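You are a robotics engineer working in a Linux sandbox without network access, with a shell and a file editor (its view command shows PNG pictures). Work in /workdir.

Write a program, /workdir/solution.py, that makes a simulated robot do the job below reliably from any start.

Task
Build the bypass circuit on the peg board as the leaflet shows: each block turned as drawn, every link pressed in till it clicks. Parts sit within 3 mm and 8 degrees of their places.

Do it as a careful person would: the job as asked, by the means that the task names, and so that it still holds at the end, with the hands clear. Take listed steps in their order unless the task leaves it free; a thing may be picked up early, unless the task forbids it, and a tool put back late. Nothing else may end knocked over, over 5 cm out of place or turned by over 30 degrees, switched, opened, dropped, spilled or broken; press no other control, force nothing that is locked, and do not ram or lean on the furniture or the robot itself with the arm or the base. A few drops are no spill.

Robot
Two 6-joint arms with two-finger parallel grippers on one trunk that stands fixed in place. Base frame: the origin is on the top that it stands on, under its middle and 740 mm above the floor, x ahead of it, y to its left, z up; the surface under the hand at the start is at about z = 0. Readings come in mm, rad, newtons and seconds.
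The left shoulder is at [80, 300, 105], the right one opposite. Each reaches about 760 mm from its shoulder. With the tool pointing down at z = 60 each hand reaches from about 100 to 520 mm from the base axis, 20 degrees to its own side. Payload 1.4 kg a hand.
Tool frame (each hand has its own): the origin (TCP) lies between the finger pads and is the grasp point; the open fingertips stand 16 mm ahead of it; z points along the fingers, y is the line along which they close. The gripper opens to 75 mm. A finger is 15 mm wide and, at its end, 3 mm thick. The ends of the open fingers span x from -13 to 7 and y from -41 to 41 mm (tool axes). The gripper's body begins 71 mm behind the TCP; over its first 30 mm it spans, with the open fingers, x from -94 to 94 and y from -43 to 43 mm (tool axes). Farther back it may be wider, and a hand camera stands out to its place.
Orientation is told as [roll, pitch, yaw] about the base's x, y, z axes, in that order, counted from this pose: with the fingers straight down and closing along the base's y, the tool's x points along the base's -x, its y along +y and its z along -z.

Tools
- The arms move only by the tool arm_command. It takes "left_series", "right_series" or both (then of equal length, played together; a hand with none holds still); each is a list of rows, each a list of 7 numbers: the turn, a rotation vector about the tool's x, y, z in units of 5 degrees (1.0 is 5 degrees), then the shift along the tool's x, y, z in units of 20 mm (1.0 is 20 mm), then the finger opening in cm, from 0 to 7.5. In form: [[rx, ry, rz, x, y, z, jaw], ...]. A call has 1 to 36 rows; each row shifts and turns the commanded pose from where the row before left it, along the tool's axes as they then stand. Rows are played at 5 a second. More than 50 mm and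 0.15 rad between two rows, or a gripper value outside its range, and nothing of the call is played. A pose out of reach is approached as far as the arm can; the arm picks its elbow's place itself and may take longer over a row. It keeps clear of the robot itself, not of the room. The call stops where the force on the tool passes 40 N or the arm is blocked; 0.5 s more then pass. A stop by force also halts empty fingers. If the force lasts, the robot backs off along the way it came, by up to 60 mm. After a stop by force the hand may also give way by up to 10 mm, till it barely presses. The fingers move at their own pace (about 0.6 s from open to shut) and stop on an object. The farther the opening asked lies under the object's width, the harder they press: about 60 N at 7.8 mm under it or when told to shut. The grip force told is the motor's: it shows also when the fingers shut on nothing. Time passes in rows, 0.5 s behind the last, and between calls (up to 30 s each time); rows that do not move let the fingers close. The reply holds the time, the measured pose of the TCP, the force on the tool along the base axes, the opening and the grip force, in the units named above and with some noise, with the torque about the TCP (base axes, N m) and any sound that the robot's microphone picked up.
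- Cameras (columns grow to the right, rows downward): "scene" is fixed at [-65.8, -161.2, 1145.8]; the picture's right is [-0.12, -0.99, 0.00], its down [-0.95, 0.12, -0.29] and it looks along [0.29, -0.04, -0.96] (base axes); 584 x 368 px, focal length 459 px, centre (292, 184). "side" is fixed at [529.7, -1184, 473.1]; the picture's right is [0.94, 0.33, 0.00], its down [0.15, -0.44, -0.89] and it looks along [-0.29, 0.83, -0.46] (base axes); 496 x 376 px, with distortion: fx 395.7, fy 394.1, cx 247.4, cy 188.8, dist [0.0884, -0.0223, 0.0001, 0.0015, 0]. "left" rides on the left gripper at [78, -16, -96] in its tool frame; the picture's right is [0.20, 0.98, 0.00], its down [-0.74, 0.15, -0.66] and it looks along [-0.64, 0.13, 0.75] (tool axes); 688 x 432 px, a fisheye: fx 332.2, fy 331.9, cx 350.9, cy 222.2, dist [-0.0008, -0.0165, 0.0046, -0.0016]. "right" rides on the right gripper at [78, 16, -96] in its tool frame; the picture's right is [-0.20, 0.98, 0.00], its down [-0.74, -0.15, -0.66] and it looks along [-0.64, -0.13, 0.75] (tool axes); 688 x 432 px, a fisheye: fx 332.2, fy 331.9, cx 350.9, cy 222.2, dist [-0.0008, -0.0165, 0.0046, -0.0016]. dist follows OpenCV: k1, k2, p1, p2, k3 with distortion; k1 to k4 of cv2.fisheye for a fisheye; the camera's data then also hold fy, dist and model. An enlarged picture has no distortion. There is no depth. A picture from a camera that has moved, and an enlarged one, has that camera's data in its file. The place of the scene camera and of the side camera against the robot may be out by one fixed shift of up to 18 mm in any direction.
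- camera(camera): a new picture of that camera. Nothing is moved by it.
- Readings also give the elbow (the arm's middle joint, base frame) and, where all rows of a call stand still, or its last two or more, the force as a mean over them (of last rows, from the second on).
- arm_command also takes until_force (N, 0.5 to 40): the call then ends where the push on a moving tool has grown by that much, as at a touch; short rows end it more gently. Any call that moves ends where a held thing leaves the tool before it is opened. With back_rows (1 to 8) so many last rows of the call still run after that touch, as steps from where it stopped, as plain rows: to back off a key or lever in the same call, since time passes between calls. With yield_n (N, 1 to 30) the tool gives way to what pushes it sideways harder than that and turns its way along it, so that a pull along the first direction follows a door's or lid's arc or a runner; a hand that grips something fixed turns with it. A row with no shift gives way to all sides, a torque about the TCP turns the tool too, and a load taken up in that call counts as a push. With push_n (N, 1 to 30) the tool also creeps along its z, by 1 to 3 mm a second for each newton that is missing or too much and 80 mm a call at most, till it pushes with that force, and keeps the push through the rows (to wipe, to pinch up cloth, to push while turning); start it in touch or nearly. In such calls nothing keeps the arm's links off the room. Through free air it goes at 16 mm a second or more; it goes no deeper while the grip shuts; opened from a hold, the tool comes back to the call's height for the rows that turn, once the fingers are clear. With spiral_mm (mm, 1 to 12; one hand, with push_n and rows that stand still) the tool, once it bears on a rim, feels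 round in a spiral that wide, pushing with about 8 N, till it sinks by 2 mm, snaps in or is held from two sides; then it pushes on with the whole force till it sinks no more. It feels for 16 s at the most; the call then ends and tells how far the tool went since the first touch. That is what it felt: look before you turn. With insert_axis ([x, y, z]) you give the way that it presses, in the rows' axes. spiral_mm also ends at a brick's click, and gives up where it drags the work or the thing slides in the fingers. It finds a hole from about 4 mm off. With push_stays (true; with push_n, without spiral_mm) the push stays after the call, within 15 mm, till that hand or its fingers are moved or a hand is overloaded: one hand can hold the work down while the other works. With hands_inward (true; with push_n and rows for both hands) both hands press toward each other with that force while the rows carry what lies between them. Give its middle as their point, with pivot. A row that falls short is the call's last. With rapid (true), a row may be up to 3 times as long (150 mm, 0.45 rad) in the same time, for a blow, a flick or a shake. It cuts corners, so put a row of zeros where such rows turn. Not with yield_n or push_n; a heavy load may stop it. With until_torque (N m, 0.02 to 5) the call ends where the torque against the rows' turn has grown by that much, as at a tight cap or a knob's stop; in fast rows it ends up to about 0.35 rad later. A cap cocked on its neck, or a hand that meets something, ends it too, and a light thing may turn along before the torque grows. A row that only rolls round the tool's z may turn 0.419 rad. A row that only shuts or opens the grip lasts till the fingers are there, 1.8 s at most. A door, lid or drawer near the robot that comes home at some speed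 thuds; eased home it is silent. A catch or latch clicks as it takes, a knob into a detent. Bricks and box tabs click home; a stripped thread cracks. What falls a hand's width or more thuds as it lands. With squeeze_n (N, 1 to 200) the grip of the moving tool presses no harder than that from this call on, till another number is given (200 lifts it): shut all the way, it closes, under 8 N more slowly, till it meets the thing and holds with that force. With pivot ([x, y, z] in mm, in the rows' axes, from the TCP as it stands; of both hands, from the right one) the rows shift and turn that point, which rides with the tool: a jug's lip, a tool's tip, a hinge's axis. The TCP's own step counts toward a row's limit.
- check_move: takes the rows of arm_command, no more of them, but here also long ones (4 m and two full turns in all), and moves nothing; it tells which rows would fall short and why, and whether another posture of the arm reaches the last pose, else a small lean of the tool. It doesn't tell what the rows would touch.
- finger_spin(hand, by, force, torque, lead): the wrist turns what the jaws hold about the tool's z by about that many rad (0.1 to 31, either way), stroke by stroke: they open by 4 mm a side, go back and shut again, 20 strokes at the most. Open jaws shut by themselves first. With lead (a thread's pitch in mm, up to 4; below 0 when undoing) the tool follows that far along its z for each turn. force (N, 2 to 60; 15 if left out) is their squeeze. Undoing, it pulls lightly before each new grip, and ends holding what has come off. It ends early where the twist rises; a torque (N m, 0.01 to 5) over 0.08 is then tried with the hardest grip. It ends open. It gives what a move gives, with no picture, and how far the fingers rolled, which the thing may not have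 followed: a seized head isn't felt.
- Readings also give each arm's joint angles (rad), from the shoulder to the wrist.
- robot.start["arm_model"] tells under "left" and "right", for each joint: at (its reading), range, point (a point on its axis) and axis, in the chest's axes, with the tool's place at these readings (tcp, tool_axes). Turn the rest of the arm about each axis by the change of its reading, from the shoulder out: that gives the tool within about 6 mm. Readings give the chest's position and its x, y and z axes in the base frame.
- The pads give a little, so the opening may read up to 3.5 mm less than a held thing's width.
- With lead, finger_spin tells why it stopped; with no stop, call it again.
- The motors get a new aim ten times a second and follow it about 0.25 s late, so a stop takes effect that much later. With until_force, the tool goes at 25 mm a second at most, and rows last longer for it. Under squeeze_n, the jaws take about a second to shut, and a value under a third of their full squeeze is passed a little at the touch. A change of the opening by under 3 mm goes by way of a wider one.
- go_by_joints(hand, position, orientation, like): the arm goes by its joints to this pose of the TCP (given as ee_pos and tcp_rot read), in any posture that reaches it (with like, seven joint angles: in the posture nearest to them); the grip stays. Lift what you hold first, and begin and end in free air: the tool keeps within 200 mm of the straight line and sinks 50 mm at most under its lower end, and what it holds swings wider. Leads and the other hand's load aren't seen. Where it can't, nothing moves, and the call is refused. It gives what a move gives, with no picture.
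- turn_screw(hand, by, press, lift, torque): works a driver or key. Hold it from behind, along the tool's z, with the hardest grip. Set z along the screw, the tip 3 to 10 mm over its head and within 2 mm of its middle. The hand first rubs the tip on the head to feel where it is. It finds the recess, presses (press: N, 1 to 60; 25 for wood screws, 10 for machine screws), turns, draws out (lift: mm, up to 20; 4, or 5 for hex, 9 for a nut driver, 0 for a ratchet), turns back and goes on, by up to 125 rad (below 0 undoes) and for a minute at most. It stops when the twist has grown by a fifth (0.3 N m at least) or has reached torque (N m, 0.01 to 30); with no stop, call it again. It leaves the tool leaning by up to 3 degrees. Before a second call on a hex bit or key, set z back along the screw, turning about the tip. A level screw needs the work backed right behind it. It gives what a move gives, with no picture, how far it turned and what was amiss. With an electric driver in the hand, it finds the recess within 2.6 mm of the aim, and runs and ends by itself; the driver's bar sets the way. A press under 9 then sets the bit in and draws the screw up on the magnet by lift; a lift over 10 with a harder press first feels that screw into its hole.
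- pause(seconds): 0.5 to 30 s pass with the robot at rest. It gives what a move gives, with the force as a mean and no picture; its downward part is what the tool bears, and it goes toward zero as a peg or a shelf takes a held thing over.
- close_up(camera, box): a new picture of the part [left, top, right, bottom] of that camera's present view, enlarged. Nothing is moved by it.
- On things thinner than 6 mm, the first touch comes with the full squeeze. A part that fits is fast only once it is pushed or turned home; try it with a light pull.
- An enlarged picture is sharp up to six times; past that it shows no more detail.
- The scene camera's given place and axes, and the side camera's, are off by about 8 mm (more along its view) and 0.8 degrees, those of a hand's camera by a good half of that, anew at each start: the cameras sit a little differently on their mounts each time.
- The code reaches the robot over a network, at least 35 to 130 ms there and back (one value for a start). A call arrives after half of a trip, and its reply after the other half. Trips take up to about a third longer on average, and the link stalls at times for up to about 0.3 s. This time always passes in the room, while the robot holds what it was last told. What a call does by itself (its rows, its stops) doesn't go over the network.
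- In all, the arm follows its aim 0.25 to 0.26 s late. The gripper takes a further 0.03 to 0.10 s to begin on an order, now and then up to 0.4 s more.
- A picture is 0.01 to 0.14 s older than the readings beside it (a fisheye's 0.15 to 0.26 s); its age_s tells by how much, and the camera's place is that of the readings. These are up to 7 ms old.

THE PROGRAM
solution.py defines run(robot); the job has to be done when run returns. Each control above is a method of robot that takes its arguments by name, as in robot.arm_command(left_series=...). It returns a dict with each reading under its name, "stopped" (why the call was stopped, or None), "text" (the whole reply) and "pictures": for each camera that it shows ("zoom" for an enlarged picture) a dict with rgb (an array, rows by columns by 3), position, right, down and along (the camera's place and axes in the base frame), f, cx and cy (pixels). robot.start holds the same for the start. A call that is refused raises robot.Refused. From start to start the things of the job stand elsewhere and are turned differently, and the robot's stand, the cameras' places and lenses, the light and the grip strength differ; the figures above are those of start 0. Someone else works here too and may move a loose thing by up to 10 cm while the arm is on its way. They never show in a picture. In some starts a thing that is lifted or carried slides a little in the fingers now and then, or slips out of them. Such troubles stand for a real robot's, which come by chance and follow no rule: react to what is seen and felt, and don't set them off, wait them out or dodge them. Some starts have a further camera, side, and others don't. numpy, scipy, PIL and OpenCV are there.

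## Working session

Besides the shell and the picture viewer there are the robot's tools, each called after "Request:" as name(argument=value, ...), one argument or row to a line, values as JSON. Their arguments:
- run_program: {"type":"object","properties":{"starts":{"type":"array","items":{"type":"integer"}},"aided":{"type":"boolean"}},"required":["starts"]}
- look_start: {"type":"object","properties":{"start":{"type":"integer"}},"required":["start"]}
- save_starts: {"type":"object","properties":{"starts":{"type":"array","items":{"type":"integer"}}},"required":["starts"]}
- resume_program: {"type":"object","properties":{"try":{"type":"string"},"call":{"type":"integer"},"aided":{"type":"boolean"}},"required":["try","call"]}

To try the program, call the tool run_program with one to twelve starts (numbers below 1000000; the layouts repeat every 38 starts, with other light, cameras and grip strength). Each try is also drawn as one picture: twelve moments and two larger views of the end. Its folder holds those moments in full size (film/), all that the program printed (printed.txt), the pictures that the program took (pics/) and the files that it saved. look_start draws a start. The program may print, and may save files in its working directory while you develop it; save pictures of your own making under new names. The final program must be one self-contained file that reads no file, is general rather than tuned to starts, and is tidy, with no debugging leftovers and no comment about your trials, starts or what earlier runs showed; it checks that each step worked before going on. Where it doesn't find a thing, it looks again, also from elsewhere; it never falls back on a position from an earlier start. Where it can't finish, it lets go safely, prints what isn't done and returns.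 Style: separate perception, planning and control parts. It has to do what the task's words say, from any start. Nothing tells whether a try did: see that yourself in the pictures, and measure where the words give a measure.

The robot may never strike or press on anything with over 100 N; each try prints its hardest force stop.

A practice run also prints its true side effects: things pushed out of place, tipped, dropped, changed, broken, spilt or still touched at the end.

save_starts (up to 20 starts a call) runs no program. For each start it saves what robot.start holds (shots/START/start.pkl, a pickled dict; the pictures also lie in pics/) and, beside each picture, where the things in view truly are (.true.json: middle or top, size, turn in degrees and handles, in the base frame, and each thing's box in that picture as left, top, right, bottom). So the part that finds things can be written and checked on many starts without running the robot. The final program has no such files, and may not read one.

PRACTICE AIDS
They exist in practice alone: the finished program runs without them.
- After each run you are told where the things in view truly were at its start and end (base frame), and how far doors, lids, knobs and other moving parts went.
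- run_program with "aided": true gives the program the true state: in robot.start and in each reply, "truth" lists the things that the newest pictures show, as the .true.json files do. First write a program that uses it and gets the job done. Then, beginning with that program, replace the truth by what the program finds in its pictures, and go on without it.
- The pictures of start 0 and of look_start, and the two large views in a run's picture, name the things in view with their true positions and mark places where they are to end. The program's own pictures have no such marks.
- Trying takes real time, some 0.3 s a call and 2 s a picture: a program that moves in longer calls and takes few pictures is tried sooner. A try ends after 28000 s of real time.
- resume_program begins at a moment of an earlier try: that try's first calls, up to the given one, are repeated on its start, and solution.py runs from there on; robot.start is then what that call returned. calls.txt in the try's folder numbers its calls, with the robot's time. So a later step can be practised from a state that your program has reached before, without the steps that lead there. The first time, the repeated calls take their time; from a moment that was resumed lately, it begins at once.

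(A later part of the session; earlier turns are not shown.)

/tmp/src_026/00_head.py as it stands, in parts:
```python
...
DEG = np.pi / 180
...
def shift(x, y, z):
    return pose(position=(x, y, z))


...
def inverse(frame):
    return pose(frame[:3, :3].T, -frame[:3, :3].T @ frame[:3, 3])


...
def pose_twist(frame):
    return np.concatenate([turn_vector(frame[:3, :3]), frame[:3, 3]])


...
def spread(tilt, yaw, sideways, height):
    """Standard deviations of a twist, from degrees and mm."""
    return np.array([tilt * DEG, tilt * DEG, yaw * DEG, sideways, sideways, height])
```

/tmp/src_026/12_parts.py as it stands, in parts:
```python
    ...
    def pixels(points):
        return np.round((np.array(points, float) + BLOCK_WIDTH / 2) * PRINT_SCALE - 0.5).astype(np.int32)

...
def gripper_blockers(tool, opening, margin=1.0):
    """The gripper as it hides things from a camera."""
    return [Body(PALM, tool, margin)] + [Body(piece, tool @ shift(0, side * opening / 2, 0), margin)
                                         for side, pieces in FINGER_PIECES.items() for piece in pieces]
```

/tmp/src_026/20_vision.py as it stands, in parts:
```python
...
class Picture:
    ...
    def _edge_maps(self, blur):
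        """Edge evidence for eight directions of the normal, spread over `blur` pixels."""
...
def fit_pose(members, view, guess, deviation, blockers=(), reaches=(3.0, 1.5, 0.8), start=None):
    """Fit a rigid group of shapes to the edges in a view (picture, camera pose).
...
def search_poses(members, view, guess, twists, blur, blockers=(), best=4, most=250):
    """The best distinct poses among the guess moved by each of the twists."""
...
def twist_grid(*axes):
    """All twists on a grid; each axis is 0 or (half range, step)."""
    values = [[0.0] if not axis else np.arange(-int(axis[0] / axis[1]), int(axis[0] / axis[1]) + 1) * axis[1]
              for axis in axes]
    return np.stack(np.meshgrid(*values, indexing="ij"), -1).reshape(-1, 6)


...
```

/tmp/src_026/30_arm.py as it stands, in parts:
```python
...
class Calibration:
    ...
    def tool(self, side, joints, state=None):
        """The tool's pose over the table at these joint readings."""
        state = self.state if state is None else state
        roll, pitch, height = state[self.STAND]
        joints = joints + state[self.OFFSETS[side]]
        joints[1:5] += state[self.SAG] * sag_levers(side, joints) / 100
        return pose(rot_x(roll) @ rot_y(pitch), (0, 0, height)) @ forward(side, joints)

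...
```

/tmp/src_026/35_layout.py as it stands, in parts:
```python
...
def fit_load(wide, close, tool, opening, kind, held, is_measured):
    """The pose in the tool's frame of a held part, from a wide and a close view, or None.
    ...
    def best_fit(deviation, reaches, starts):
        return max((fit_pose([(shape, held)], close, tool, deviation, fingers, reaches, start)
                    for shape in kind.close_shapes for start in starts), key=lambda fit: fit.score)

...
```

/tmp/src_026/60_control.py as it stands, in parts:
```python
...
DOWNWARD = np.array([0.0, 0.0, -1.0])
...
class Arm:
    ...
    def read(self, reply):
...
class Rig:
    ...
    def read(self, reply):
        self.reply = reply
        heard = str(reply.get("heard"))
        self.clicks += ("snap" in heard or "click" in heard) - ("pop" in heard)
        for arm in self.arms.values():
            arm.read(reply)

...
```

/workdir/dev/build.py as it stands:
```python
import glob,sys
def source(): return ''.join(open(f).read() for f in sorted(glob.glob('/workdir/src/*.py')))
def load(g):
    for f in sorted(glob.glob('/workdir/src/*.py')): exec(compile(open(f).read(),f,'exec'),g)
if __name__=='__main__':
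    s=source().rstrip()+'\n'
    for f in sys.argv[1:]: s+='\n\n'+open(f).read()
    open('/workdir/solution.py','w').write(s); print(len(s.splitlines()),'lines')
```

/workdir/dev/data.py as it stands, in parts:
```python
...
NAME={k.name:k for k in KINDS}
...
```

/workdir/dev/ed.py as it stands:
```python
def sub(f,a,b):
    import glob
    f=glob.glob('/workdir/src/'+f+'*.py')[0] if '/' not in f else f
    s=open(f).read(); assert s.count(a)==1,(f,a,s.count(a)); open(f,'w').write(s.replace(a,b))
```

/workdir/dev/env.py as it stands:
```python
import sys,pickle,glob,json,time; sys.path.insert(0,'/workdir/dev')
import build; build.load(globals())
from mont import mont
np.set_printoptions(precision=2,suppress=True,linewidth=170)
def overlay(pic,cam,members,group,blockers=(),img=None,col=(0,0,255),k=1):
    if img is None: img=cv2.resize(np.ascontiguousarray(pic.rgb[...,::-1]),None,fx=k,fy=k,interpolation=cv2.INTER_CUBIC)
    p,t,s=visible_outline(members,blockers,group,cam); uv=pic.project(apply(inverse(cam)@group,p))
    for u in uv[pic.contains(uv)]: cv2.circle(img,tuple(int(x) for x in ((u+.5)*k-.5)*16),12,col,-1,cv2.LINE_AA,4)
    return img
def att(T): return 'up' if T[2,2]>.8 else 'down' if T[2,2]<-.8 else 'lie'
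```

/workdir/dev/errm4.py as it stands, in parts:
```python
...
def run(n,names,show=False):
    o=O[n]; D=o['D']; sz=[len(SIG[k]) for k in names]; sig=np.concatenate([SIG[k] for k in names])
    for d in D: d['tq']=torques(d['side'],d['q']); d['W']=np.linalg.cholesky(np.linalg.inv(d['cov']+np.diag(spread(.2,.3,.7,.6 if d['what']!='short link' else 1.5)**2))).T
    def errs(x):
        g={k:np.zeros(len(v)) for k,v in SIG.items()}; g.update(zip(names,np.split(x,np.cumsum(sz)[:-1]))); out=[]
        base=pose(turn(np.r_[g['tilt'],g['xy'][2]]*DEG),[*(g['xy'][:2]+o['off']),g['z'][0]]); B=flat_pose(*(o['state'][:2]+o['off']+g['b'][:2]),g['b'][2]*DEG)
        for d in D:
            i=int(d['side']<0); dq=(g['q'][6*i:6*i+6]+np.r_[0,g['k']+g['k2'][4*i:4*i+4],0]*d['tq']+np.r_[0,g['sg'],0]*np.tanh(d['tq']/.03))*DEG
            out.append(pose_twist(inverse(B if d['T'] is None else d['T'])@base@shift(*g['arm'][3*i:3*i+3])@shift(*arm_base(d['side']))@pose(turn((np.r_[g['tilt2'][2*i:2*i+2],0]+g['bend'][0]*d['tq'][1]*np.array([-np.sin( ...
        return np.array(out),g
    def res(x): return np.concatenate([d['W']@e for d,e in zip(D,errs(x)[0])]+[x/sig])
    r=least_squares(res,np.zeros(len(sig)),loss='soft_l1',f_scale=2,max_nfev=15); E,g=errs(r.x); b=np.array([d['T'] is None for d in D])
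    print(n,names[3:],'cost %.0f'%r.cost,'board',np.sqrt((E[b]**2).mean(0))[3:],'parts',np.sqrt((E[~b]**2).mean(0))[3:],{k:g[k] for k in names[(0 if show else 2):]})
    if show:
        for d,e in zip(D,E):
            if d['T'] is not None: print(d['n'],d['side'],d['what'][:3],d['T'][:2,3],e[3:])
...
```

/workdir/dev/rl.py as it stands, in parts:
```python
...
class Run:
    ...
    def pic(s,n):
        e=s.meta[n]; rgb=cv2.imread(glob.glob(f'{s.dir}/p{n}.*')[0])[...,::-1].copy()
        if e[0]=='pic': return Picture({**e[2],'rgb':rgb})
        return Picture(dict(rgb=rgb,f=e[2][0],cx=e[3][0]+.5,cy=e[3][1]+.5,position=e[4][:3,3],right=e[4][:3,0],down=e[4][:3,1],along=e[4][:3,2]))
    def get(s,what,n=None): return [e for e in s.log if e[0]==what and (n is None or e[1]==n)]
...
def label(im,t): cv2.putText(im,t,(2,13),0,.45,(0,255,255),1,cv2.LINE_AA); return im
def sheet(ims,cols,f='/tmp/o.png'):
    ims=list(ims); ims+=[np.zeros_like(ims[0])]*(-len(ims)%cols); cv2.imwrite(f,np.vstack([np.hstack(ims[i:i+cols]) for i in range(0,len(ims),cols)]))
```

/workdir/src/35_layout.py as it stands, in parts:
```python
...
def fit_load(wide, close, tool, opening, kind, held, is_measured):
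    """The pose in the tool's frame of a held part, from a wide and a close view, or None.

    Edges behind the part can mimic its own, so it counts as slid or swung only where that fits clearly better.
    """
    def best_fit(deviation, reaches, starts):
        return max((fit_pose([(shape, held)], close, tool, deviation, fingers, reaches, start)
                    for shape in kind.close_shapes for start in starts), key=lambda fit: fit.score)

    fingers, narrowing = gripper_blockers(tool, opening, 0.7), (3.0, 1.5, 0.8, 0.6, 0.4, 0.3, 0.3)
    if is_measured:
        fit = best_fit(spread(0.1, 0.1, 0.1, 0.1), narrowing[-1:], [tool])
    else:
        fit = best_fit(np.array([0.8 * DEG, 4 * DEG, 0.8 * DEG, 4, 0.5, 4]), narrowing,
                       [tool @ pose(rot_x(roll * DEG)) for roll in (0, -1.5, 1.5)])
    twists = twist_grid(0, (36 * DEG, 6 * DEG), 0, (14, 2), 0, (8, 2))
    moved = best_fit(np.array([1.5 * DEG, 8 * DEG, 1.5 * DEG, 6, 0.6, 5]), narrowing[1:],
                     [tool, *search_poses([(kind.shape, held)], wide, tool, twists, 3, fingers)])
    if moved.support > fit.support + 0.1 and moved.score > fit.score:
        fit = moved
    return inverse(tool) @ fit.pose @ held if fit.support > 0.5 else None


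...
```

```bash
cd /workdir/dev; export OMP_NUM_THREADS=1; cat > t.py <<'E'
from rl import *
np.set_printoptions(precision=1,suppress=True,linewidth=200)
def tw(T): return pose_twist(T)*[57.3,57.3,57.3,1,1,1]
r=Run('026_start16')
e=r.get('load',343)[0]; n=343; m=r.meta[n]; k=NAME[e[3]]; tool=m[5]; op=m[6]; held=inverse(tool)@e[5]
wide=(r.pic(n),e[2]); close=(r.pic(n+1),e[2])
print('tool z',tool[:3,2],'held',held[:3,3])
fing=gripper_blockers(tool,op,.7)
twists = twist_grid(0, (36 * DEG, 6 * DEG), 0, (14, 2), 0, (8, 2))
S=[tool, *search_poses([(k.shape, held)], wide, tool, twists, 3, fing,best=8)]+[tool@shift(0,0,z) for z in (2.5,5,7.5)]
ims=[]
for s in S:
    f=fit_pose([(k.close_shapes[0],held)],close,tool,np.array([1.5 * DEG, 8 * DEG, 1.5 * DEG, 6, 0.6, 5]),fing,(1.5, 0.8, 0.6, 0.4, 0.3, 0.3),s)
    print(tw(inverse(tool)@s),tw(inverse(tool)@f.pose),'%.2f %.2f %d %.0f'%(f.support,f.firmness,f.count,f.score))
    ims.append(label(cv2.resize(overlay(close[0],close[1],[(k.close_shapes[0],held)],f.pose,fing,k=1),(344,344)),str(len(ims))))
sheet(ims,4)
f=fit_pose([(k.close_shapes[0],held)],close,tool,spread(.1,.1,.1,.1),fing,(.3,),tool); print(f.support,f.score)
E
python3 t.py
```

```text
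tool z [ 0.   0.6 -0.8] held [ 5.3  0.2 18.9]
[0. 0. 0. 0. 0. 0.] [-0.1 -0.7 -0.2  0.1  0.   0.3] 0.27 0.23 223 -101
[-0. 18. -0.  4.  0.  6.] [ 0.1 -5.7 -0.   3.5 -0.1  1.4] 0.48 0.43 226 -10
[ -0.   6.  -0. -14.  -0.  -6.] [ -0.5   3.9   0.2 -13.1  -0.3  -6.8] 0.17 0.14 119 -89
[-0. 18. -0.  8. -0.  2.] [ 0.7  1.6  0.3  2.5 -0.1  4.3] 0.56 0.50 228 25
[ -0.   6.  -0. -10.  -0.  -8.] [  0.1   2.6  -0.1 -11.5  -0.3  -6. ] 0.67 0.30 119 33
[-0. 12. -0.  4. -0.  8.] [ 0.2 15.8 -0.3  5.2 -0.1  5.5] 0.68 0.49 111 30
[-0. 18. -0. 12. -0. -4.] [-0.   3.4 -0.3  6.6 -0.3 -0.5] 0.42 0.37 231 -38
[-0.  6. -0.  2. -0.  6.] [-0.1  8.3 -0.1  2.4 -0.   5.6] 0.83 0.79 106 66
[-0. 12. -0.  2. -0.  6.] [-0.5  9.7 -0.4  2.4  0.   5.9] 0.79 0.74 107 57
[ 0.   0.   0.   0.  -0.   2.5] [ 0.6 -1.6 -0.5  1.9  0.1  2.1] 0.32 0.27 226 -84
[ 0.  0.  0.  0. -0.  5.] [ 0.2 -3.2  0.1  3.  -0.1  2.6] 0.52 0.48 226 6
[0.  0.  0.  0.  0.  7.5] [ 0.4  3.5  0.2  2.5 -0.1  4.5] 0.73 0.68 228 102
0.24880167177779725 -111.09230946809024
```

View /tmp/o.png

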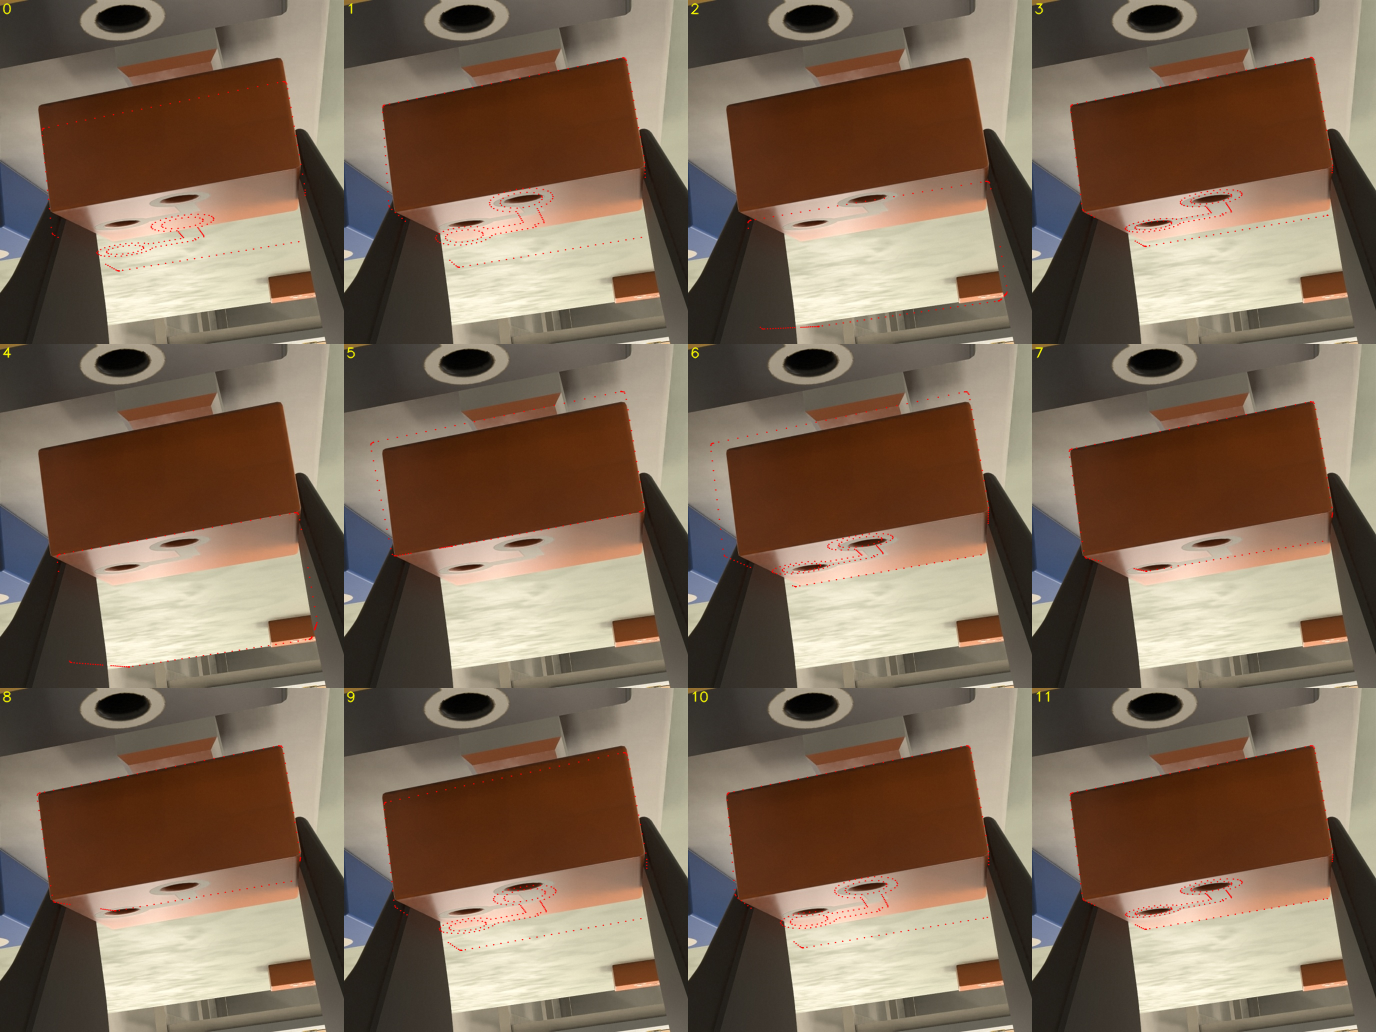

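```bash
cd /workdir/dev; export OMP_NUM_THREADS=1; nproc; python3 - <<'E'
from ed import sub
sub('35','''    moved = best_fit(np.array([1.5 * DEG, 8 * DEG, 1.5 * DEG, 6, 0.6, 5]), narrowing[1:],
                     [tool, *search_poses([(kind.shape, held)], wide, tool, twists, 3, fingers)])
''','''    sunk = [tool @ shift(*(depth * DOWNWARD @ tool[:3, :3] * [1, 0, 1])) for depth in (0, 2.5, 5, 7.5, 10)]
    moved = best_fit(np.array([1.5 * DEG, 8 * DEG, 1.5 * DEG, 6, 0.6, 5]), narrowing[1:],
                     sunk + search_poses([(kind.shape, held)], wide, tool, twists, 3, fingers))
''')
E
python3 build.py trace.py; cat data.py | head -20; cat > t.py <<'E'
from rl import *
import os,time,multiprocessing as mp
np.set_printoptions(precision=1,suppress=True,linewidth=200)
def tw(T): return pose_twist(T)*[57.3,57.3,57.3,1,1,1]
def one(d):
    r=Run(d[14:]); out=[]; T=[]
    for e in r.get('load'):
        n=e[1]; m=r.meta[n]; k=NAME[e[3]]; tool=m[5]; op=m[6]; held=inverse(tool)@e[5]; old=inverse(tool)@e[4]
        t=time.time(); new=fit_load((r.pic(n),e[2]),(r.pic(n+1),e[2]),tool,op,k,held,e[6]); T.append(time.time()-t)
        new=held if new is None else new
        if np.abs(tw(new@inverse(old))).max()>.8: out.append(f'{d[14:]} {n} {k.name} {e[6]} old {tw(old@inverse(held))} new {tw(new@inverse(held))}')
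    return out,T
if __name__=='__main__':
    D=[d for d in sorted(glob.glob('/workdir/runs/02[2-6]*')) if os.path.exists(d+'/log.pkl')]
    with mp.Pool(4) as p: R=p.map(one,D)
    for o,T in R:
        for l in o: print(l)
    T=sum((T for _,T in R),[]); print(len(T),np.mean(T))
E
time python3 t.py
```

```text
1
2473 lines
from env import *
def tiles(n):
    t=pickle.load(open(glob.glob(f'/workdir/runs/00[567]_start{n}/tiles.pkl')[0],'rb')); return [Picture(c) for c in t]
def truth(n):
    seen={}
    for f in glob.glob(f'/workdir/shots/{n}/pics/*.true.json'):
        for t in json.load(open(f))['things']: seen[(t['name'],tuple(t['centre']))]=t
    return list(seen.values())
def start(n): return pickle.load(open(f'/workdir/shots/{n}/start.pkl','rb'))
NAME={k.name:k for k in KINDS}
def scene(n):
    import os
    f=f'/tmp/scene{n}.pkl'
    if not os.path.exists(f):
        t=pickle.load(open(glob.glob(f'/workdir/runs/00[567]_start{n}/tiles.pkl')[0],'rb')); c=t[0]; k=int(np.ceil(c['position'][2]/c['f']/1.1))
        H,W=c['rgb'].shape[:2]; out=cv2.resize(c['rgb'],None,fx=k,fy=k,interpolation=cv2.INTER_CUBIC)
        U,V=np.meshgrid((np.arange(W*k)+.5-c['cx']*k)/(c['f']*k),(np.arange(H*k)+.5-c['cy']*k)/(c['f']*k))
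        for z in t[1:]:
            u=(U*z['f']+z['cx']-.5).astype('f4'); v=(V*z['f']+z['cy']-.5).astype('f4'); h,w=z['rgb'].shape[:2]; m=(u>0)&(u<w-1)&(v>0)&(v<h-1)
            out[m]=cv2.remap(z['rgb'],u,v,cv2.INTER_CUBIC)[m]
Still running in the background as job /tmp/bash_jobs.1000/b2b21be373af (pid 8396).
```

```bash
cat /tmp/bash_jobs.1000/b2b21be373af/stdout | tail -30; ps aux | grep "t.py" | head; free -m
```

```text
1
2473 lines
from env import *
def tiles(n):
    t=pickle.load(open(glob.glob(f'/workdir/runs/00[567]_start{n}/tiles.pkl')[0],'rb')); return [Picture(c) for c in t]
def truth(n):
    seen={}
    for f in glob.glob(f'/workdir/shots/{n}/pics/*.true.json'):
        for t in json.load(open(f))['things']: seen[(t['name'],tuple(t['centre']))]=t
    return list(seen.values())
def start(n): return pickle.load(open(f'/workdir/shots/{n}/start.pkl','rb'))
NAME={k.name:k for k in KINDS}
def scene(n):
    import os
    f=f'/tmp/scene{n}.pkl'
    if not os.path.exists(f):
        t=pickle.load(open(glob.glob(f'/workdir/runs/00[567]_start{n}/tiles.pkl')[0],'rb')); c=t[0]; k=int(np.ceil(c['position'][2]/c['f']/1.1))
        H,W=c['rgb'].shape[:2]; out=cv2.resize(c['rgb'],None,fx=k,fy=k,interpolation=cv2.INTER_CUBIC)
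        U,V=np.meshgrid((np.arange(W*k)+.5-c['cx']*k)/(c['f']*k),(np.arange(H*k)+.5-c['cy']*k)/(c['f']*k))
        for z in t[1:]:
            u=(U*z['f']+z['cx']-.5).astype('f4'); v=(V*z['f']+z['cy']-.5).astype('f4'); h,w=z['rgb'].shape[:2]; m=(u>0)&(u<w-1)&(v>0)&(v<h-1)
            out[m]=cv2.remap(z['rgb'],u,v,cv2.INTER_CUBIC)[m]
agent     8662  0.0  0.0   4320  2648 ?        S    05:59   0:00 grep t.py
               total        used        free      shared  buff/cache   available
Mem:            3984        3470         578          13         119         514
Swap:              0           0           0
```

```bash
kill -- -$(cat /tmp/bash_jobs.1000/b2b21be373af/pid); cd /workdir/dev; export OMP_NUM_THREADS=1; python3 - <<'E'
from ed import sub
sub('20','''        self.edge_maps = functools.cache(self._edge_maps)
''','''        self._maps = {}
''')
sub('20','''    def _edge_maps(self, blur):
        """Edge evidence for eight directions of the normal, spread over `blur` pixels."""
''','''    def edge_maps(self, blur):
        """Edge evidence for eight directions of the normal, spread over `blur` pixels."""
        if blur in self._maps:
            return self._maps[blur]
''')
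sub('20','''        return np.array(maps)
''','''        return self._maps.setdefault(blur, np.array(maps))
''')
E
python3 build.py trace.py; grep -n "cache" ../src/*.py; python3 - <<'E'
s=open('t.py').read()
s=s.replace("with mp.Pool(4) as p: R=p.map(one,D)\n    for o,T in R:\n        for l in o: print(l)","R=[]\n    for d in D:\n        R.append(one(d)); print(d,*R[-1][0],sep='\\n',flush=True)")
open('t.py','w').write(s)
E
timeout 570 python3 t.py
```

```text
2475 lines
../src/22_detect.py:41:    @functools.cached_property
../src/50_planner.py:72:        self.into_slot = functools.cache(self._into_slot)
/workdir/runs/022_start0
/workdir/runs/022_start10
022_start10 891 short link False old [ 1.5  2.9 -1.  -5.2  0.3  2.4] new [ 0.7  1.9 -0.8 -5.2 -0.1  3.2]
/workdir/runs/022_start14
022_start14 963 short link True old [ 0.6  1.  -0.2  0.7  0.4 -1.2] new [-0.  0. -0.  0. -0. -0.]
/workdir/runs/022_start8
/workdir/runs/023_start12
023_start12 642 short link True old [-0. -0.  0. -0. -0. -0.] new [-1.1  1.  -0.6  0.5 -0.2 -1.2]
/workdir/runs/023_start13
/workdir/runs/023_start15
023_start15 614 short link False old [-0.6  1.7 -0.4  0.6 -0.3 -1.3] new [-0.3 -1.9  0.2  0.7  0.1  0.3]
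/workdir/runs/023_start19
023_start19 533 short link False old [-1.2  2.6  0.3 -2.4  0.1  2.4] new [-1.1 -1.6 -0.1 -2.4 -0.   4.2]
023_start19 585 short link False old [-0.7  2.4 -0.1 -3.2  0.2  3.5] new [-0.8  1.3 -0.3 -3.   0.1  3.8]
/workdir/runs/025_start1
025_start1 833 long link True old [-0.   0.   0.  -0.   0.  -0.1] new [ 0.9  1.1  0.6  0.1  0.4 -0.9]
/workdir/runs/025_start12
025_start12 833 long link True old [-0.   0.   0.  -0.   0.  -0.1] new [ 0.9  1.1  0.6  0.1  0.4 -0.9]
/workdir/runs/025_start4
025_start4 621 long link True old [ 0.1  2.9  0.1  0.7  0.1 -2.1] new [-0. -0.  0.  0.  0.  0.]
/workdir/runs/025_start5
/workdir/runs/026_start16
026_start16 343 elbow block True old [ -0.2   2.8  -0.4 -11.1  -0.2  -6.6] new [ 0.4  3.5  0.2  2.5 -0.1  4.5]
026_start16 351 elbow block True old [ 0.3  0.7 -0.1 -1.3 -0.8  2. ] new [-0.6  0.3 -0.6  0.  -0.7 -0. ]
/workdir/runs/026_start18
/workdir/runs/026_start6
026_start6 655 short link True old [ 0.  -0.  -0.   0.  -0.1 -0. ] new [-1.  -1.6 -0.7 -0.2 -0.4  0.9]
026_start6 761 short link True old [-0. -0. -0. -0. -0. -0.] new [-0.4 -2.  -0.4 -0.1 -0.2  1. ]
/workdir/runs/026_start7
026_start7 390 long link True old [ 1.3  1.8  0.3  0.5  0.6 -1.7] new [ 0.  0. -0.  0.  0.  0.]
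873 0.3695712545619934
```

Request:
run_program(
  starts=[40,47,41,49,46,55,43,53],
  aided=true,
)

```text
start 40: the program ran to its end; ended at 1306 s after 882 calls; force stops 0; side effects: none; picture: runs/027_start40/film.png
truly, at the start (base frame, mm): inlet block middle [189.0, -7.0, 9.0], turned -160.0 degrees; outlet block middle [255.0, 128.0, 9.0], turned -66.0 degrees; tee block middle [490.0, 59.0, 9.0], turned -136.0 degrees; tee block middle [465.0, -98.0, 9.0], turned 97.0 degrees; coil block middle [215.0, 205.0, 9.0], turned 111.0 degrees; sensor block middle [472.0, -19.0, 9.0], turned -48.0 degrees; elbow block middle [84.0, -41.0, 9.0], turned 79.0 degrees; elbow block middle [124.0, -205.0, 9.0], turned -59.0 degrees; elbow block middle [309.0, -41.0, 9.0], turned 103.0 degrees; elbow block middle [366.0, 133.0, 9.0], turned 86.0 degrees; short link middle [210.0, -254.0, 9.0], turned -84.0 degrees; short link middle [299.0, -684.0, 9.0], turned -72.0 degrees; short link middle [381.0, -683.0, 9.0], turned 160.0 degrees; short link middle [311.0, -392.0, 11.0], turned 94.0 degrees; short link middle [484.0, -339.0, 9.0], turned 126.0 degrees; short link middle [143.0, -357.0, 9.0], turned 30.0 degrees
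truly, at the end (base frame, mm): inlet block middle [360.0, -160.0, 21.0], turned -90.0 degrees; outlet block middle [360.0, -280.0, 21.0], turned -90.0 degrees; tee block middle [360.0, -220.0, 21.0], turned -90.0 degrees; tee block middle [360.0, -340.0, 21.0], turned -90.0 degrees; coil block middle [432.0, -280.0, 21.0], turned 90.0 degrees; sensor block middle [288.0, -280.0, 21.0], turned -90.0 degrees; elbow block middle [432.0, -220.0, 21.0], turned -180.0 degrees; elbow block middle [288.0, -220.0, 21.0], turned -90.0 degrees; elbow block middle [432.0, -340.0, 21.0], turned 90.0 degrees; elbow block middle [288.0, -340.0, 21.0], turned 0.0 degrees; short link middle [288.0, -250.0, 32.0], turned -90.0 degrees; short link middle [432.0, -250.0, 32.0], turned 90.0 degrees; short link middle [432.0, -310.0, 32.0], turned 90.0 degrees; short link middle [360.0, -190.0, 32.0], turned 90.0 degrees; short link middle [288.0, -310.0, 32.0], turned 91.0 degrees; short link middle [360.0, -310.0, 32.0], turned -90.0 degrees
Trouble: the tee block isn't where it was.
Trouble: the short link isn't where it was.
The circuit is built.

start 47: the program ran to its end; ended at 1684 s after 1011 calls; force stops 0; side effects: none; picture: runs/027_start47/film.png
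truly, at the start (base frame, mm): inlet block middle [444.0, -54.0, 9.0], turned 144.0 degrees; outlet block middle [372.0, -65.0, 9.0], turned 90.0 degrees; tee block middle [133.0, 59.0, 9.0], turned 136.0 degrees; tee block middle [463.0, 60.0, 9.0], turned -157.0 degrees; coil block middle [252.0, -6.0, 9.0], turned 152.0 degrees; sensor block middle [147.0, -171.0, 9.0], turned -151.0 degrees; elbow block middle [174.0, 179.0, 9.0], turned -17.0 degrees; elbow block middle [109.0, -58.0, 9.0], turned 129.0 degrees; elbow block middle [289.0, 172.0, 9.0], turned -143.0 degrees; elbow block middle [392.0, 131.0, 9.0], turned -122.0 degrees; short link middle [585.0, -514.0, 9.0], turned 77.0 degrees; short link middle [311.0, -400.0, 9.0], turned -127.0 degrees; short link middle [370.0, -708.0, 9.0], turned 63.0 degrees; short link middle [215.0, -581.0, 9.0], turned 130.0 degrees; short link middle [162.0, -514.0, 9.0], turned 41.0 degrees; short link middle [220.0, -356.0, 9.0], turned 143.0 degrees
truly, at the end (base frame, mm): inlet block middle [360.0, -160.0, 21.0], turned -90.0 degrees; outlet block middle [360.0, -280.0, 21.0], turned -91.0 degrees; tee block middle [360.0, -340.0, 21.0], turned -90.0 degrees; tee block middle [360.0, -220.0, 21.0], turned -90.0 degrees; coil block middle [432.0, -280.0, 21.0], turned 90.0 degrees; sensor block middle [288.0, -280.0, 21.0], turned -89.0 degrees; elbow block middle [288.0, -220.0, 21.0], turned -91.0 degrees; elbow block middle [432.0, -340.0, 21.0], turned 90.0 degrees; elbow block middle [288.0, -340.0, 21.0], turned 0.0 degrees; elbow block middle [432.0, -220.0, 21.0], turned -180.0 degrees; short link middle [432.0, -310.0, 32.0], turned -90.0 degrees; short link middle [288.0, -310.0, 32.0], turned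 89.0 degrees; short link middle [360.0, -310.0, 32.0], turned 90.0 degrees; short link middle [360.0, -190.0, 32.0], turned -90.0 degrees; short link middle [288.0, -250.0, 32.0], turned -90.0 degrees; short link middle [432.0, -250.0, 32.0], turned -91.0 degrees
Trouble: the short link isn't where it was.
Trouble: the short link slipped in the right hand.
The circuit is built.

start 41: the program ran to its end; ended at 1571 s after 602 calls; force stops 0; side effects: none; picture: runs/027_start41/film.png
truly, at the start (base frame, mm): inlet block middle [408.0, 538.0, 9.0], turned -158.0 degrees; outlet block middle [436.0, 438.0, 9.0], turned 149.0 degrees; tee block middle [295.0, 341.0, 9.0], turned 25.0 degrees; tee block middle [595.0, 405.0, 9.0], turned -67.0 degrees; coil block middle [221.0, 192.0, 9.0], turned -2.0 degrees; sensor block middle [199.0, 290.0, 9.0], turned 75.0 degrees; elbow block middle [448.0, 372.0, 9.0], turned -177.0 degrees; elbow block middle [225.0, 409.0, 9.0], turned -30.0 degrees; elbow block middle [265.0, 488.0, 9.0], turned -115.0 degrees; elbow block middle [375.0, 370.0, 9.0], turned -170.0 degrees; short link middle [305.0, -4.0, 9.0], turned -15.0 degrees; short link middle [300.0, -224.0, 6.0], turned -43.0 degrees; short link middle [151.0, 85.0, 9.0], turned -158.0 degrees; short link middle [165.0, -51.0, 9.0], turned -38.0 degrees; short link middle [206.0, -262.0, 9.0], turned 134.0 degrees; short link middle [128.0, 166.0, 9.0], turned 28.0 degrees
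truly, at the end (base frame, mm): inlet block middle [360.0, 240.0, 21.0], turned -90.0 degrees; outlet block middle [267.0, -6.0, 18.0], turned 78.0 degrees; tee block middle [360.0, 60.0, 21.0], turned -90.0 degrees; tee block middle [360.0, 180.0, 21.0], turned -90.0 degrees; coil block middle [221.0, 192.0, 9.0], turned -2.0 degrees; sensor block middle [199.0, 290.0, 9.0], turned 75.0 degrees; elbow block middle [450.0, 372.0, 9.0], turned 180.0 degrees; elbow block middle [225.0, 409.0, 9.0], turned -30.0 degrees; elbow block middle [265.0, 488.0, 9.0], turned -115.0 degrees; elbow block middle [375.0, 370.0, 9.0], turned -170.0 degrees; short link middle [305.0, -6.0, 9.0], turned -12.0 degrees; short link middle [300.0, -224.0, 6.0], turned -43.0 degrees; short link middle [151.0, 83.0, 9.0], turned -158.0 degrees; short link middle [165.0, -51.0, 9.0], turned -38.0 degrees; short link middle [206.0, -262.0, 9.0], turned 134.0 degrees; short link middle [128.0, 166.0, 9.0], turned 28.0 degrees
Trouble: the outlet block slipped in the left hand.
Trouble: the outlet block isn't where it was.
Trouble: the right hand didn't get the outlet block.
Trouble: the right hand didn't get the outlet block.
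Trouble: there is no place for the outlet block as it is held.
Trouble: there is no place for the outlet block as it is held.
Trouble: there is no place for the outlet block as it is held.
Trouble: there is no place for the outlet block as it is held.
Not done: outlet block at (0, -30) on the board; elbow block at (72, 30) on the board; coil block at (72, -30) on the board; elbow block at (72, -90) on the board; elbow block at (-72, 30) on the board; sensor block at (-72, -30) on the board; elbow block at (-72, -90) on the board; long link at (36, 30) on the board; long link at (36, -90) on the board; long link at (-36, 30) on the board; long link at (-36, -90) on the board; short link at (0, 60) on the board; short link at (0, -60) on the board; short link at (72, 0) on the board; short link at (72, -60) on the board; short link at (-72, 0) on the board; short link at (-72, -60) on the board.

start 49: the program ran to its end; ended at 2302 s after 1359 calls; force stops 0; side effects: none; picture: runs/027_start49/film.png
truly, at the start (base frame, mm): inlet block middle [294.0, 52.0, 9.0], turned 12.0 degrees; outlet block middle [93.0, -46.0, 9.0], turned -145.0 degrees; tee block middle [434.0, 158.0, 9.0], turned -159.0 degrees; tee block middle [207.0, 37.0, 9.0], turned 118.0 degrees; coil block middle [458.0, -76.0, 9.0], turned 163.0 degrees; sensor block middle [492.0, 11.0, 9.0], turned -68.0 degrees; elbow block middle [210.0, -229.0, 9.0], turned -62.0 degrees; elbow block middle [244.0, -60.0, 9.0], turned -68.0 degrees; elbow block middle [332.0, -34.0, 9.0], turned -124.0 degrees; elbow block middle [97.0, 37.0, 9.0], turned -85.0 degrees; short link middle [616.0, -570.0, 9.0], turned -172.0 degrees; short link middle [244.0, -406.0, 9.0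], turned -16.0 degrees; short link middle [177.0, -516.0, 9.0], turned -135.0 degrees; short link middle [393.0, -410.0, 9.0], turned 26.0 degrees; short link middle [484.0, -407.0, 9.0], turned -119.0 degrees; short link middle [308.0, -397.0, 6.0], turned -21.0 degrees
truly, at the end (base frame, mm): inlet block middle [360.0, -160.0, 21.0], turned -90.0 degrees; outlet block middle [360.0, -280.0, 21.0], turned -90.0 degrees; tee block middle [360.0, -220.0, 21.0], turned -90.0 degrees; tee block middle [360.0, -340.0, 21.0], turned -90.0 degrees; coil block middle [432.0, -280.0, 21.0], turned -90.0 degrees; sensor block middle [288.0, -280.0, 21.0], turned -90.0 degrees; elbow block middle [432.0, -220.0, 21.0], turned 180.0 degrees; elbow block middle [288.0, -220.0, 21.0], turned -90.0 degrees; elbow block middle [432.0, -340.0, 21.0], turned 90.0 degrees; elbow block middle [288.0, -340.0, 21.0], turned 0.0 degrees; short link middle [288.0, -310.0, 32.0], turned 91.0 degrees; short link middle [360.0, -190.0, 32.0], turned 91.0 degrees; short link middle [288.0, -250.0, 32.0], turned 90.0 degrees; short link middle [432.0, -250.0, 32.0], turned -90.0 degrees; short link middle [432.0, -310.0, 32.0], turned -90.0 degrees; short link middle [360.0, -310.0, 32.0], turned -90.0 degrees
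Trouble: the right hand didn't get the short link.
Trouble: the short link isn't where it was.
Trouble: the right hand didn't get the short link.
Trouble: the right hand didn't get the short link.
Trouble: the right hand didn't get the short link.
Trouble: the short link isn't where it was.
Trouble: the right hand didn't get the short link.
Trouble: the short link isn't where it was.
Trouble: the right hand didn't get the short link.
Trouble: the right hand didn't get the short link.
The short link at (-72, -60) on the board doesn't sit right.
The circuit is built.

start 46: the program ran to its end; ended at 1528 s after 937 calls; force stops 0; side effects: none; picture: runs/027_start46/film.png
truly, at the start (base frame, mm): inlet block middle [443.0, 203.0, 9.0], turned 19.0 degrees; outlet block middle [189.0, -179.0, 9.0], turned 70.0 degrees; tee block middle [368.0, 187.0, 9.0], turned -35.0 degrees; tee block middle [234.0, 194.0, 9.0], turned -2.0 degrees; coil block middle [435.0, -82.0, 9.0], turned 14.0 degrees; sensor block middle [395.0, 35.0, 9.0], turned -2.0 degrees; elbow block middle [230.0, -49.0, 9.0], turned -26.0 degrees; elbow block middle [267.0, 110.0, 9.0], turned -103.0 degrees; elbow block middle [626.0, -57.0, 9.0], turned 141.0 degrees; elbow block middle [307.0, -49.0, 9.0], turned -171.0 degrees; short link middle [358.0, -394.0, 11.0], turned 80.0 degrees; short link middle [426.0, -701.0, 9.0], turned -16.0 degrees; short link middle [293.0, -624.0, 6.0], turned -133.0 degrees; short link middle [110.0, -424.0, 9.0], turned -131.0 degrees; short link middle [271.0, -391.0, 11.0], turned -110.0 degrees; short link middle [195.0, -320.0, 9.0], turned -149.0 degrees
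truly, at the end (base frame, mm): inlet block middle [360.0, -160.0, 21.0], turned -90.0 degrees; outlet block middle [360.0, -280.0, 21.0], turned -90.0 degrees; tee block middle [360.0, -340.0, 21.0], turned -90.0 degrees; tee block middle [360.0, -220.0, 21.0], turned -90.0 degrees; coil block middle [432.0, -280.0, 21.0], turned 90.0 degrees; sensor block middle [288.0, -280.0, 21.0], turned -90.0 degrees; elbow block middle [288.0, -340.0, 21.0], turned 0.0 degrees; elbow block middle [288.0, -220.0, 21.0], turned -90.0 degrees; elbow block middle [432.0, -340.0, 21.0], turned 90.0 degrees; elbow block middle [432.0, -220.0, 21.0], turned 180.0 degrees; short link middle [360.0, -190.0, 32.0], turned 90.0 degrees; short link middle [288.0, -250.0, 32.0], turned 89.0 degrees; short link middle [432.0, -250.0, 32.0], turned -90.0 degrees; short link middle [432.0, -310.0, 32.0], turned 90.0 degrees; short link middle [288.0, -310.0, 32.0], turned -90.0 degrees; short link middle [360.0, -310.0, 32.0], turned -90.0 degrees
Trouble: the short link isn't where it was.
The circuit is built.

start 55: the program ran to its end; ended at 1669 s after 1025 calls; force stops 0; side effects: none; picture: runs/027_start55/film.png
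truly, at the start (base frame, mm): inlet block middle [212.0, 366.0, 9.0], turned -135.0 degrees; outlet block middle [447.0, 435.0, 9.0], turned 165.0 degrees; tee block middle [187.0, 506.0, 9.0], turned 70.0 degrees; tee block middle [472.0, 512.0, 9.0], turned -137.0 degrees; coil block middle [403.0, 245.0, 9.0], turned 23.0 degrees; sensor block middle [371.0, 393.0, 9.0], turned -168.0 degrees; elbow block middle [144.0, 278.0, 9.0], turned 104.0 degrees; elbow block middle [184.0, 70.0, 9.0], turned 40.0 degrees; elbow block middle [480.0, 238.0, 9.0], turned 63.0 degrees; elbow block middle [552.0, 389.0, 9.0], turned -46.0 degrees; short link middle [298.0, 251.0, 9.0], turned 25.0 degrees; short link middle [173.0, -272.0, 9.0], turned 129.0 degrees; short link middle [233.0, -3.0, 6.0], turned -36.0 degrees; short link middle [509.0, -254.0, 9.0], turned -106.0 degrees; short link middle [487.0, -74.0, 9.0], turned -100.0 degrees; short link middle [332.0, -392.0, 9.0], turned 54.0 degrees
truly, at the end (base frame, mm): inlet block middle [360.0, 140.0, 21.0], turned -89.0 degrees; outlet block middle [360.0, 20.0, 21.0], turned -90.0 degrees; tee block middle [360.0, 80.0, 21.0], turned -90.0 degrees; tee block middle [360.0, -40.0, 21.0], turned -90.0 degrees; coil block middle [432.0, 20.0, 21.0], turned 89.0 degrees; sensor block middle [288.0, 20.0, 21.0], turned 90.0 degrees; elbow block middle [432.0, -40.0, 21.0], turned 90.0 degrees; elbow block middle [432.0, 80.0, 21.0], turned -180.0 degrees; elbow block middle [288.0, 80.0, 21.0], turned -90.0 degrees; elbow block middle [288.0, -40.0, 21.0], turned 0.0 degrees; short link middle [288.0, 50.0, 32.0], turned -90.0 degrees; short link middle [360.0, -10.0, 32.0], turned 91.0 degrees; short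 link middle [360.0, 110.0, 32.0], turned -90.0 degrees; short link middle [288.0, -10.0, 32.0], turned -90.0 degrees; short link middle [432.0, 50.0, 32.0], turned 90.0 degrees; short link middle [432.0, -10.0, 32.0], turned 90.0 degrees
Trouble: the elbow block isn't where it was.
The circuit is built.

start 43: the program ran to its end; ended at 1582 s after 906 calls; force stops 0; side effects: none; picture: runs/027_start43/film.png
truly, at the start (base frame, mm): inlet block middle [493.0, 350.0, 9.0], turned -25.0 degrees; outlet block middle [155.0, 385.0, 9.0], turned 132.0 degrees; tee block middle [232.0, 213.0, 9.0], turned -23.0 degrees; tee block middle [218.0, 129.0, 9.0], turned 147.0 degrees; coil block middle [468.0, 282.0, 9.0], turned -177.0 degrees; sensor block middle [475.0, 123.0, 9.0], turned 57.0 degrees; elbow block middle [364.0, 229.0, 9.0], turned -14.0 degrees; elbow block middle [129.0, 141.0, 9.0], turned 83.0 degrees; elbow block middle [554.0, 252.0, 9.0], turned -74.0 degrees; elbow block middle [335.0, 391.0, 9.0], turned -60.0 degrees; short link middle [238.0, 31.0, 6.0], turned -123.0 degrees; short link middle [155.0, 10.0, 9.0], turned 104.0 degrees; short link middle [479.0, -181.0, 9.0], turned 120.0 degrees; short link middle [178.0, -356.0, 9.0], turned -42.0 degrees; short link middle [166.0, -217.0, 9.0], turned 29.0 degrees; short link middle [163.0, -441.0, 9.0], turned -37.0 degrees
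truly, at the end (base frame, mm): inlet block middle [360.0, 40.0, 21.0], turned -90.0 degrees; outlet block middle [360.0, -80.0, 21.0], turned -90.0 degrees; tee block middle [360.0, -20.0, 21.0], turned -90.0 degrees; tee block middle [360.0, -140.0, 21.0], turned -90.0 degrees; coil block middle [432.0, -80.0, 21.0], turned 90.0 degrees; sensor block middle [288.0, -80.0, 21.0], turned 90.0 degrees; elbow block middle [288.0, -20.0, 21.0], turned -90.0 degrees; elbow block middle [432.0, -140.0, 21.0], turned 90.0 degrees; elbow block middle [432.0, -20.0, 21.0], turned 180.0 degrees; elbow block middle [288.0, -140.0, 21.0], turned 0.0 degrees; short link middle [432.0, -50.0, 32.0], turned 90.0 degrees; short link middle [360.0, -110.0, 32.0], turned 90.0 degrees; short link middle [360.0, 10.0, 32.0], turned 90.0 degrees; short link middle [288.0, -110.0, 32.0], turned 90.0 degrees; short link middle [288.0, -50.0, 32.0], turned 89.0 degrees; short link middle [432.0, -110.0, 32.0], turned 90.0 degrees
Trouble: the short link isn't where it was.
The circuit is built.

start 53: the program ran to its end; ended at 1876 s after 1131 calls; force stops 0; side effects: none; picture: runs/027_start53/film.png
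truly, at the start (base frame, mm): inlet block middle [196.0, 80.0, 9.0], turned -124.0 degrees; outlet block middle [470.0, 287.0, 9.0], turned 37.0 degrees; tee block middle [93.0, 59.0, 9.0], turned 26.0 degrees; tee block middle [191.0, 156.0, 9.0], turned 179.0 degrees; coil block middle [211.0, 231.0, 9.0], turned 47.0 degrees; sensor block middle [351.0, 469.0, 9.0], turned 68.0 degrees; elbow block middle [250.0, 423.0, 9.0], turned -138.0 degrees; elbow block middle [287.0, 302.0, 9.0], turned 139.0 degrees; elbow block middle [585.0, 363.0, 9.0], turned 30.0 degrees; elbow block middle [169.0, 371.0, 9.0], turned 54.0 degrees; short link middle [469.0, -214.0, 6.0], turned 89.0 degrees; short link middle [132.0, -86.0, 9.0], turned 4.0 degrees; short link middle [452.0, -338.0, 9.0], turned 167.0 degrees; short link middle [195.0, -63.0, 9.0], turned 167.0 degrees; short link middle [282.0, -104.0, 9.0], turned 155.0 degrees; short link middle [395.0, -100.0, 9.0], turned -44.0 degrees
truly, at the end (base frame, mm): inlet block middle [360.0, 140.0, 21.0], turned -90.0 degrees; outlet block middle [360.0, 20.0, 21.0], turned -90.0 degrees; tee block middle [360.0, -40.0, 21.0], turned -90.0 degrees; tee block middle [360.0, 80.0, 21.0], turned -91.0 degrees; coil block middle [432.0, 20.0, 21.0], turned -90.0 degrees; sensor block middle [288.0, 20.0, 21.0], turned -90.0 degrees; elbow block middle [288.0, -40.0, 21.0], turned 0.0 degrees; elbow block middle [432.0, 80.0, 21.0], turned -180.0 degrees; elbow block middle [432.0, -40.0, 21.0], turned 90.0 degrees; elbow block middle [288.0, 80.0, 21.0], turned -89.0 degrees; short link middle [432.0, 50.0, 32.0], turned -90.0 degrees; short link middle [360.0, 110.0, 32.0], turned -90.0 degrees; short link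 middle [432.0, -10.0, 32.0], turned -90.0 degrees; short link middle [288.0, -10.0, 32.0], turned 90.0 degrees; short link middle [360.0, -10.0, 32.0], turned 90.0 degrees; short link middle [288.0, 50.0, 32.0], turned 90.0 degrees
Trouble: the long link slipped in the right hand.
Trouble: the left hand didn't get the long link.
Trouble: the left hand didn't get the long link.
Trouble: there is no place for the long link as it is held.
Trouble: there is no place for the long link as it is held.
The circuit is built.
```

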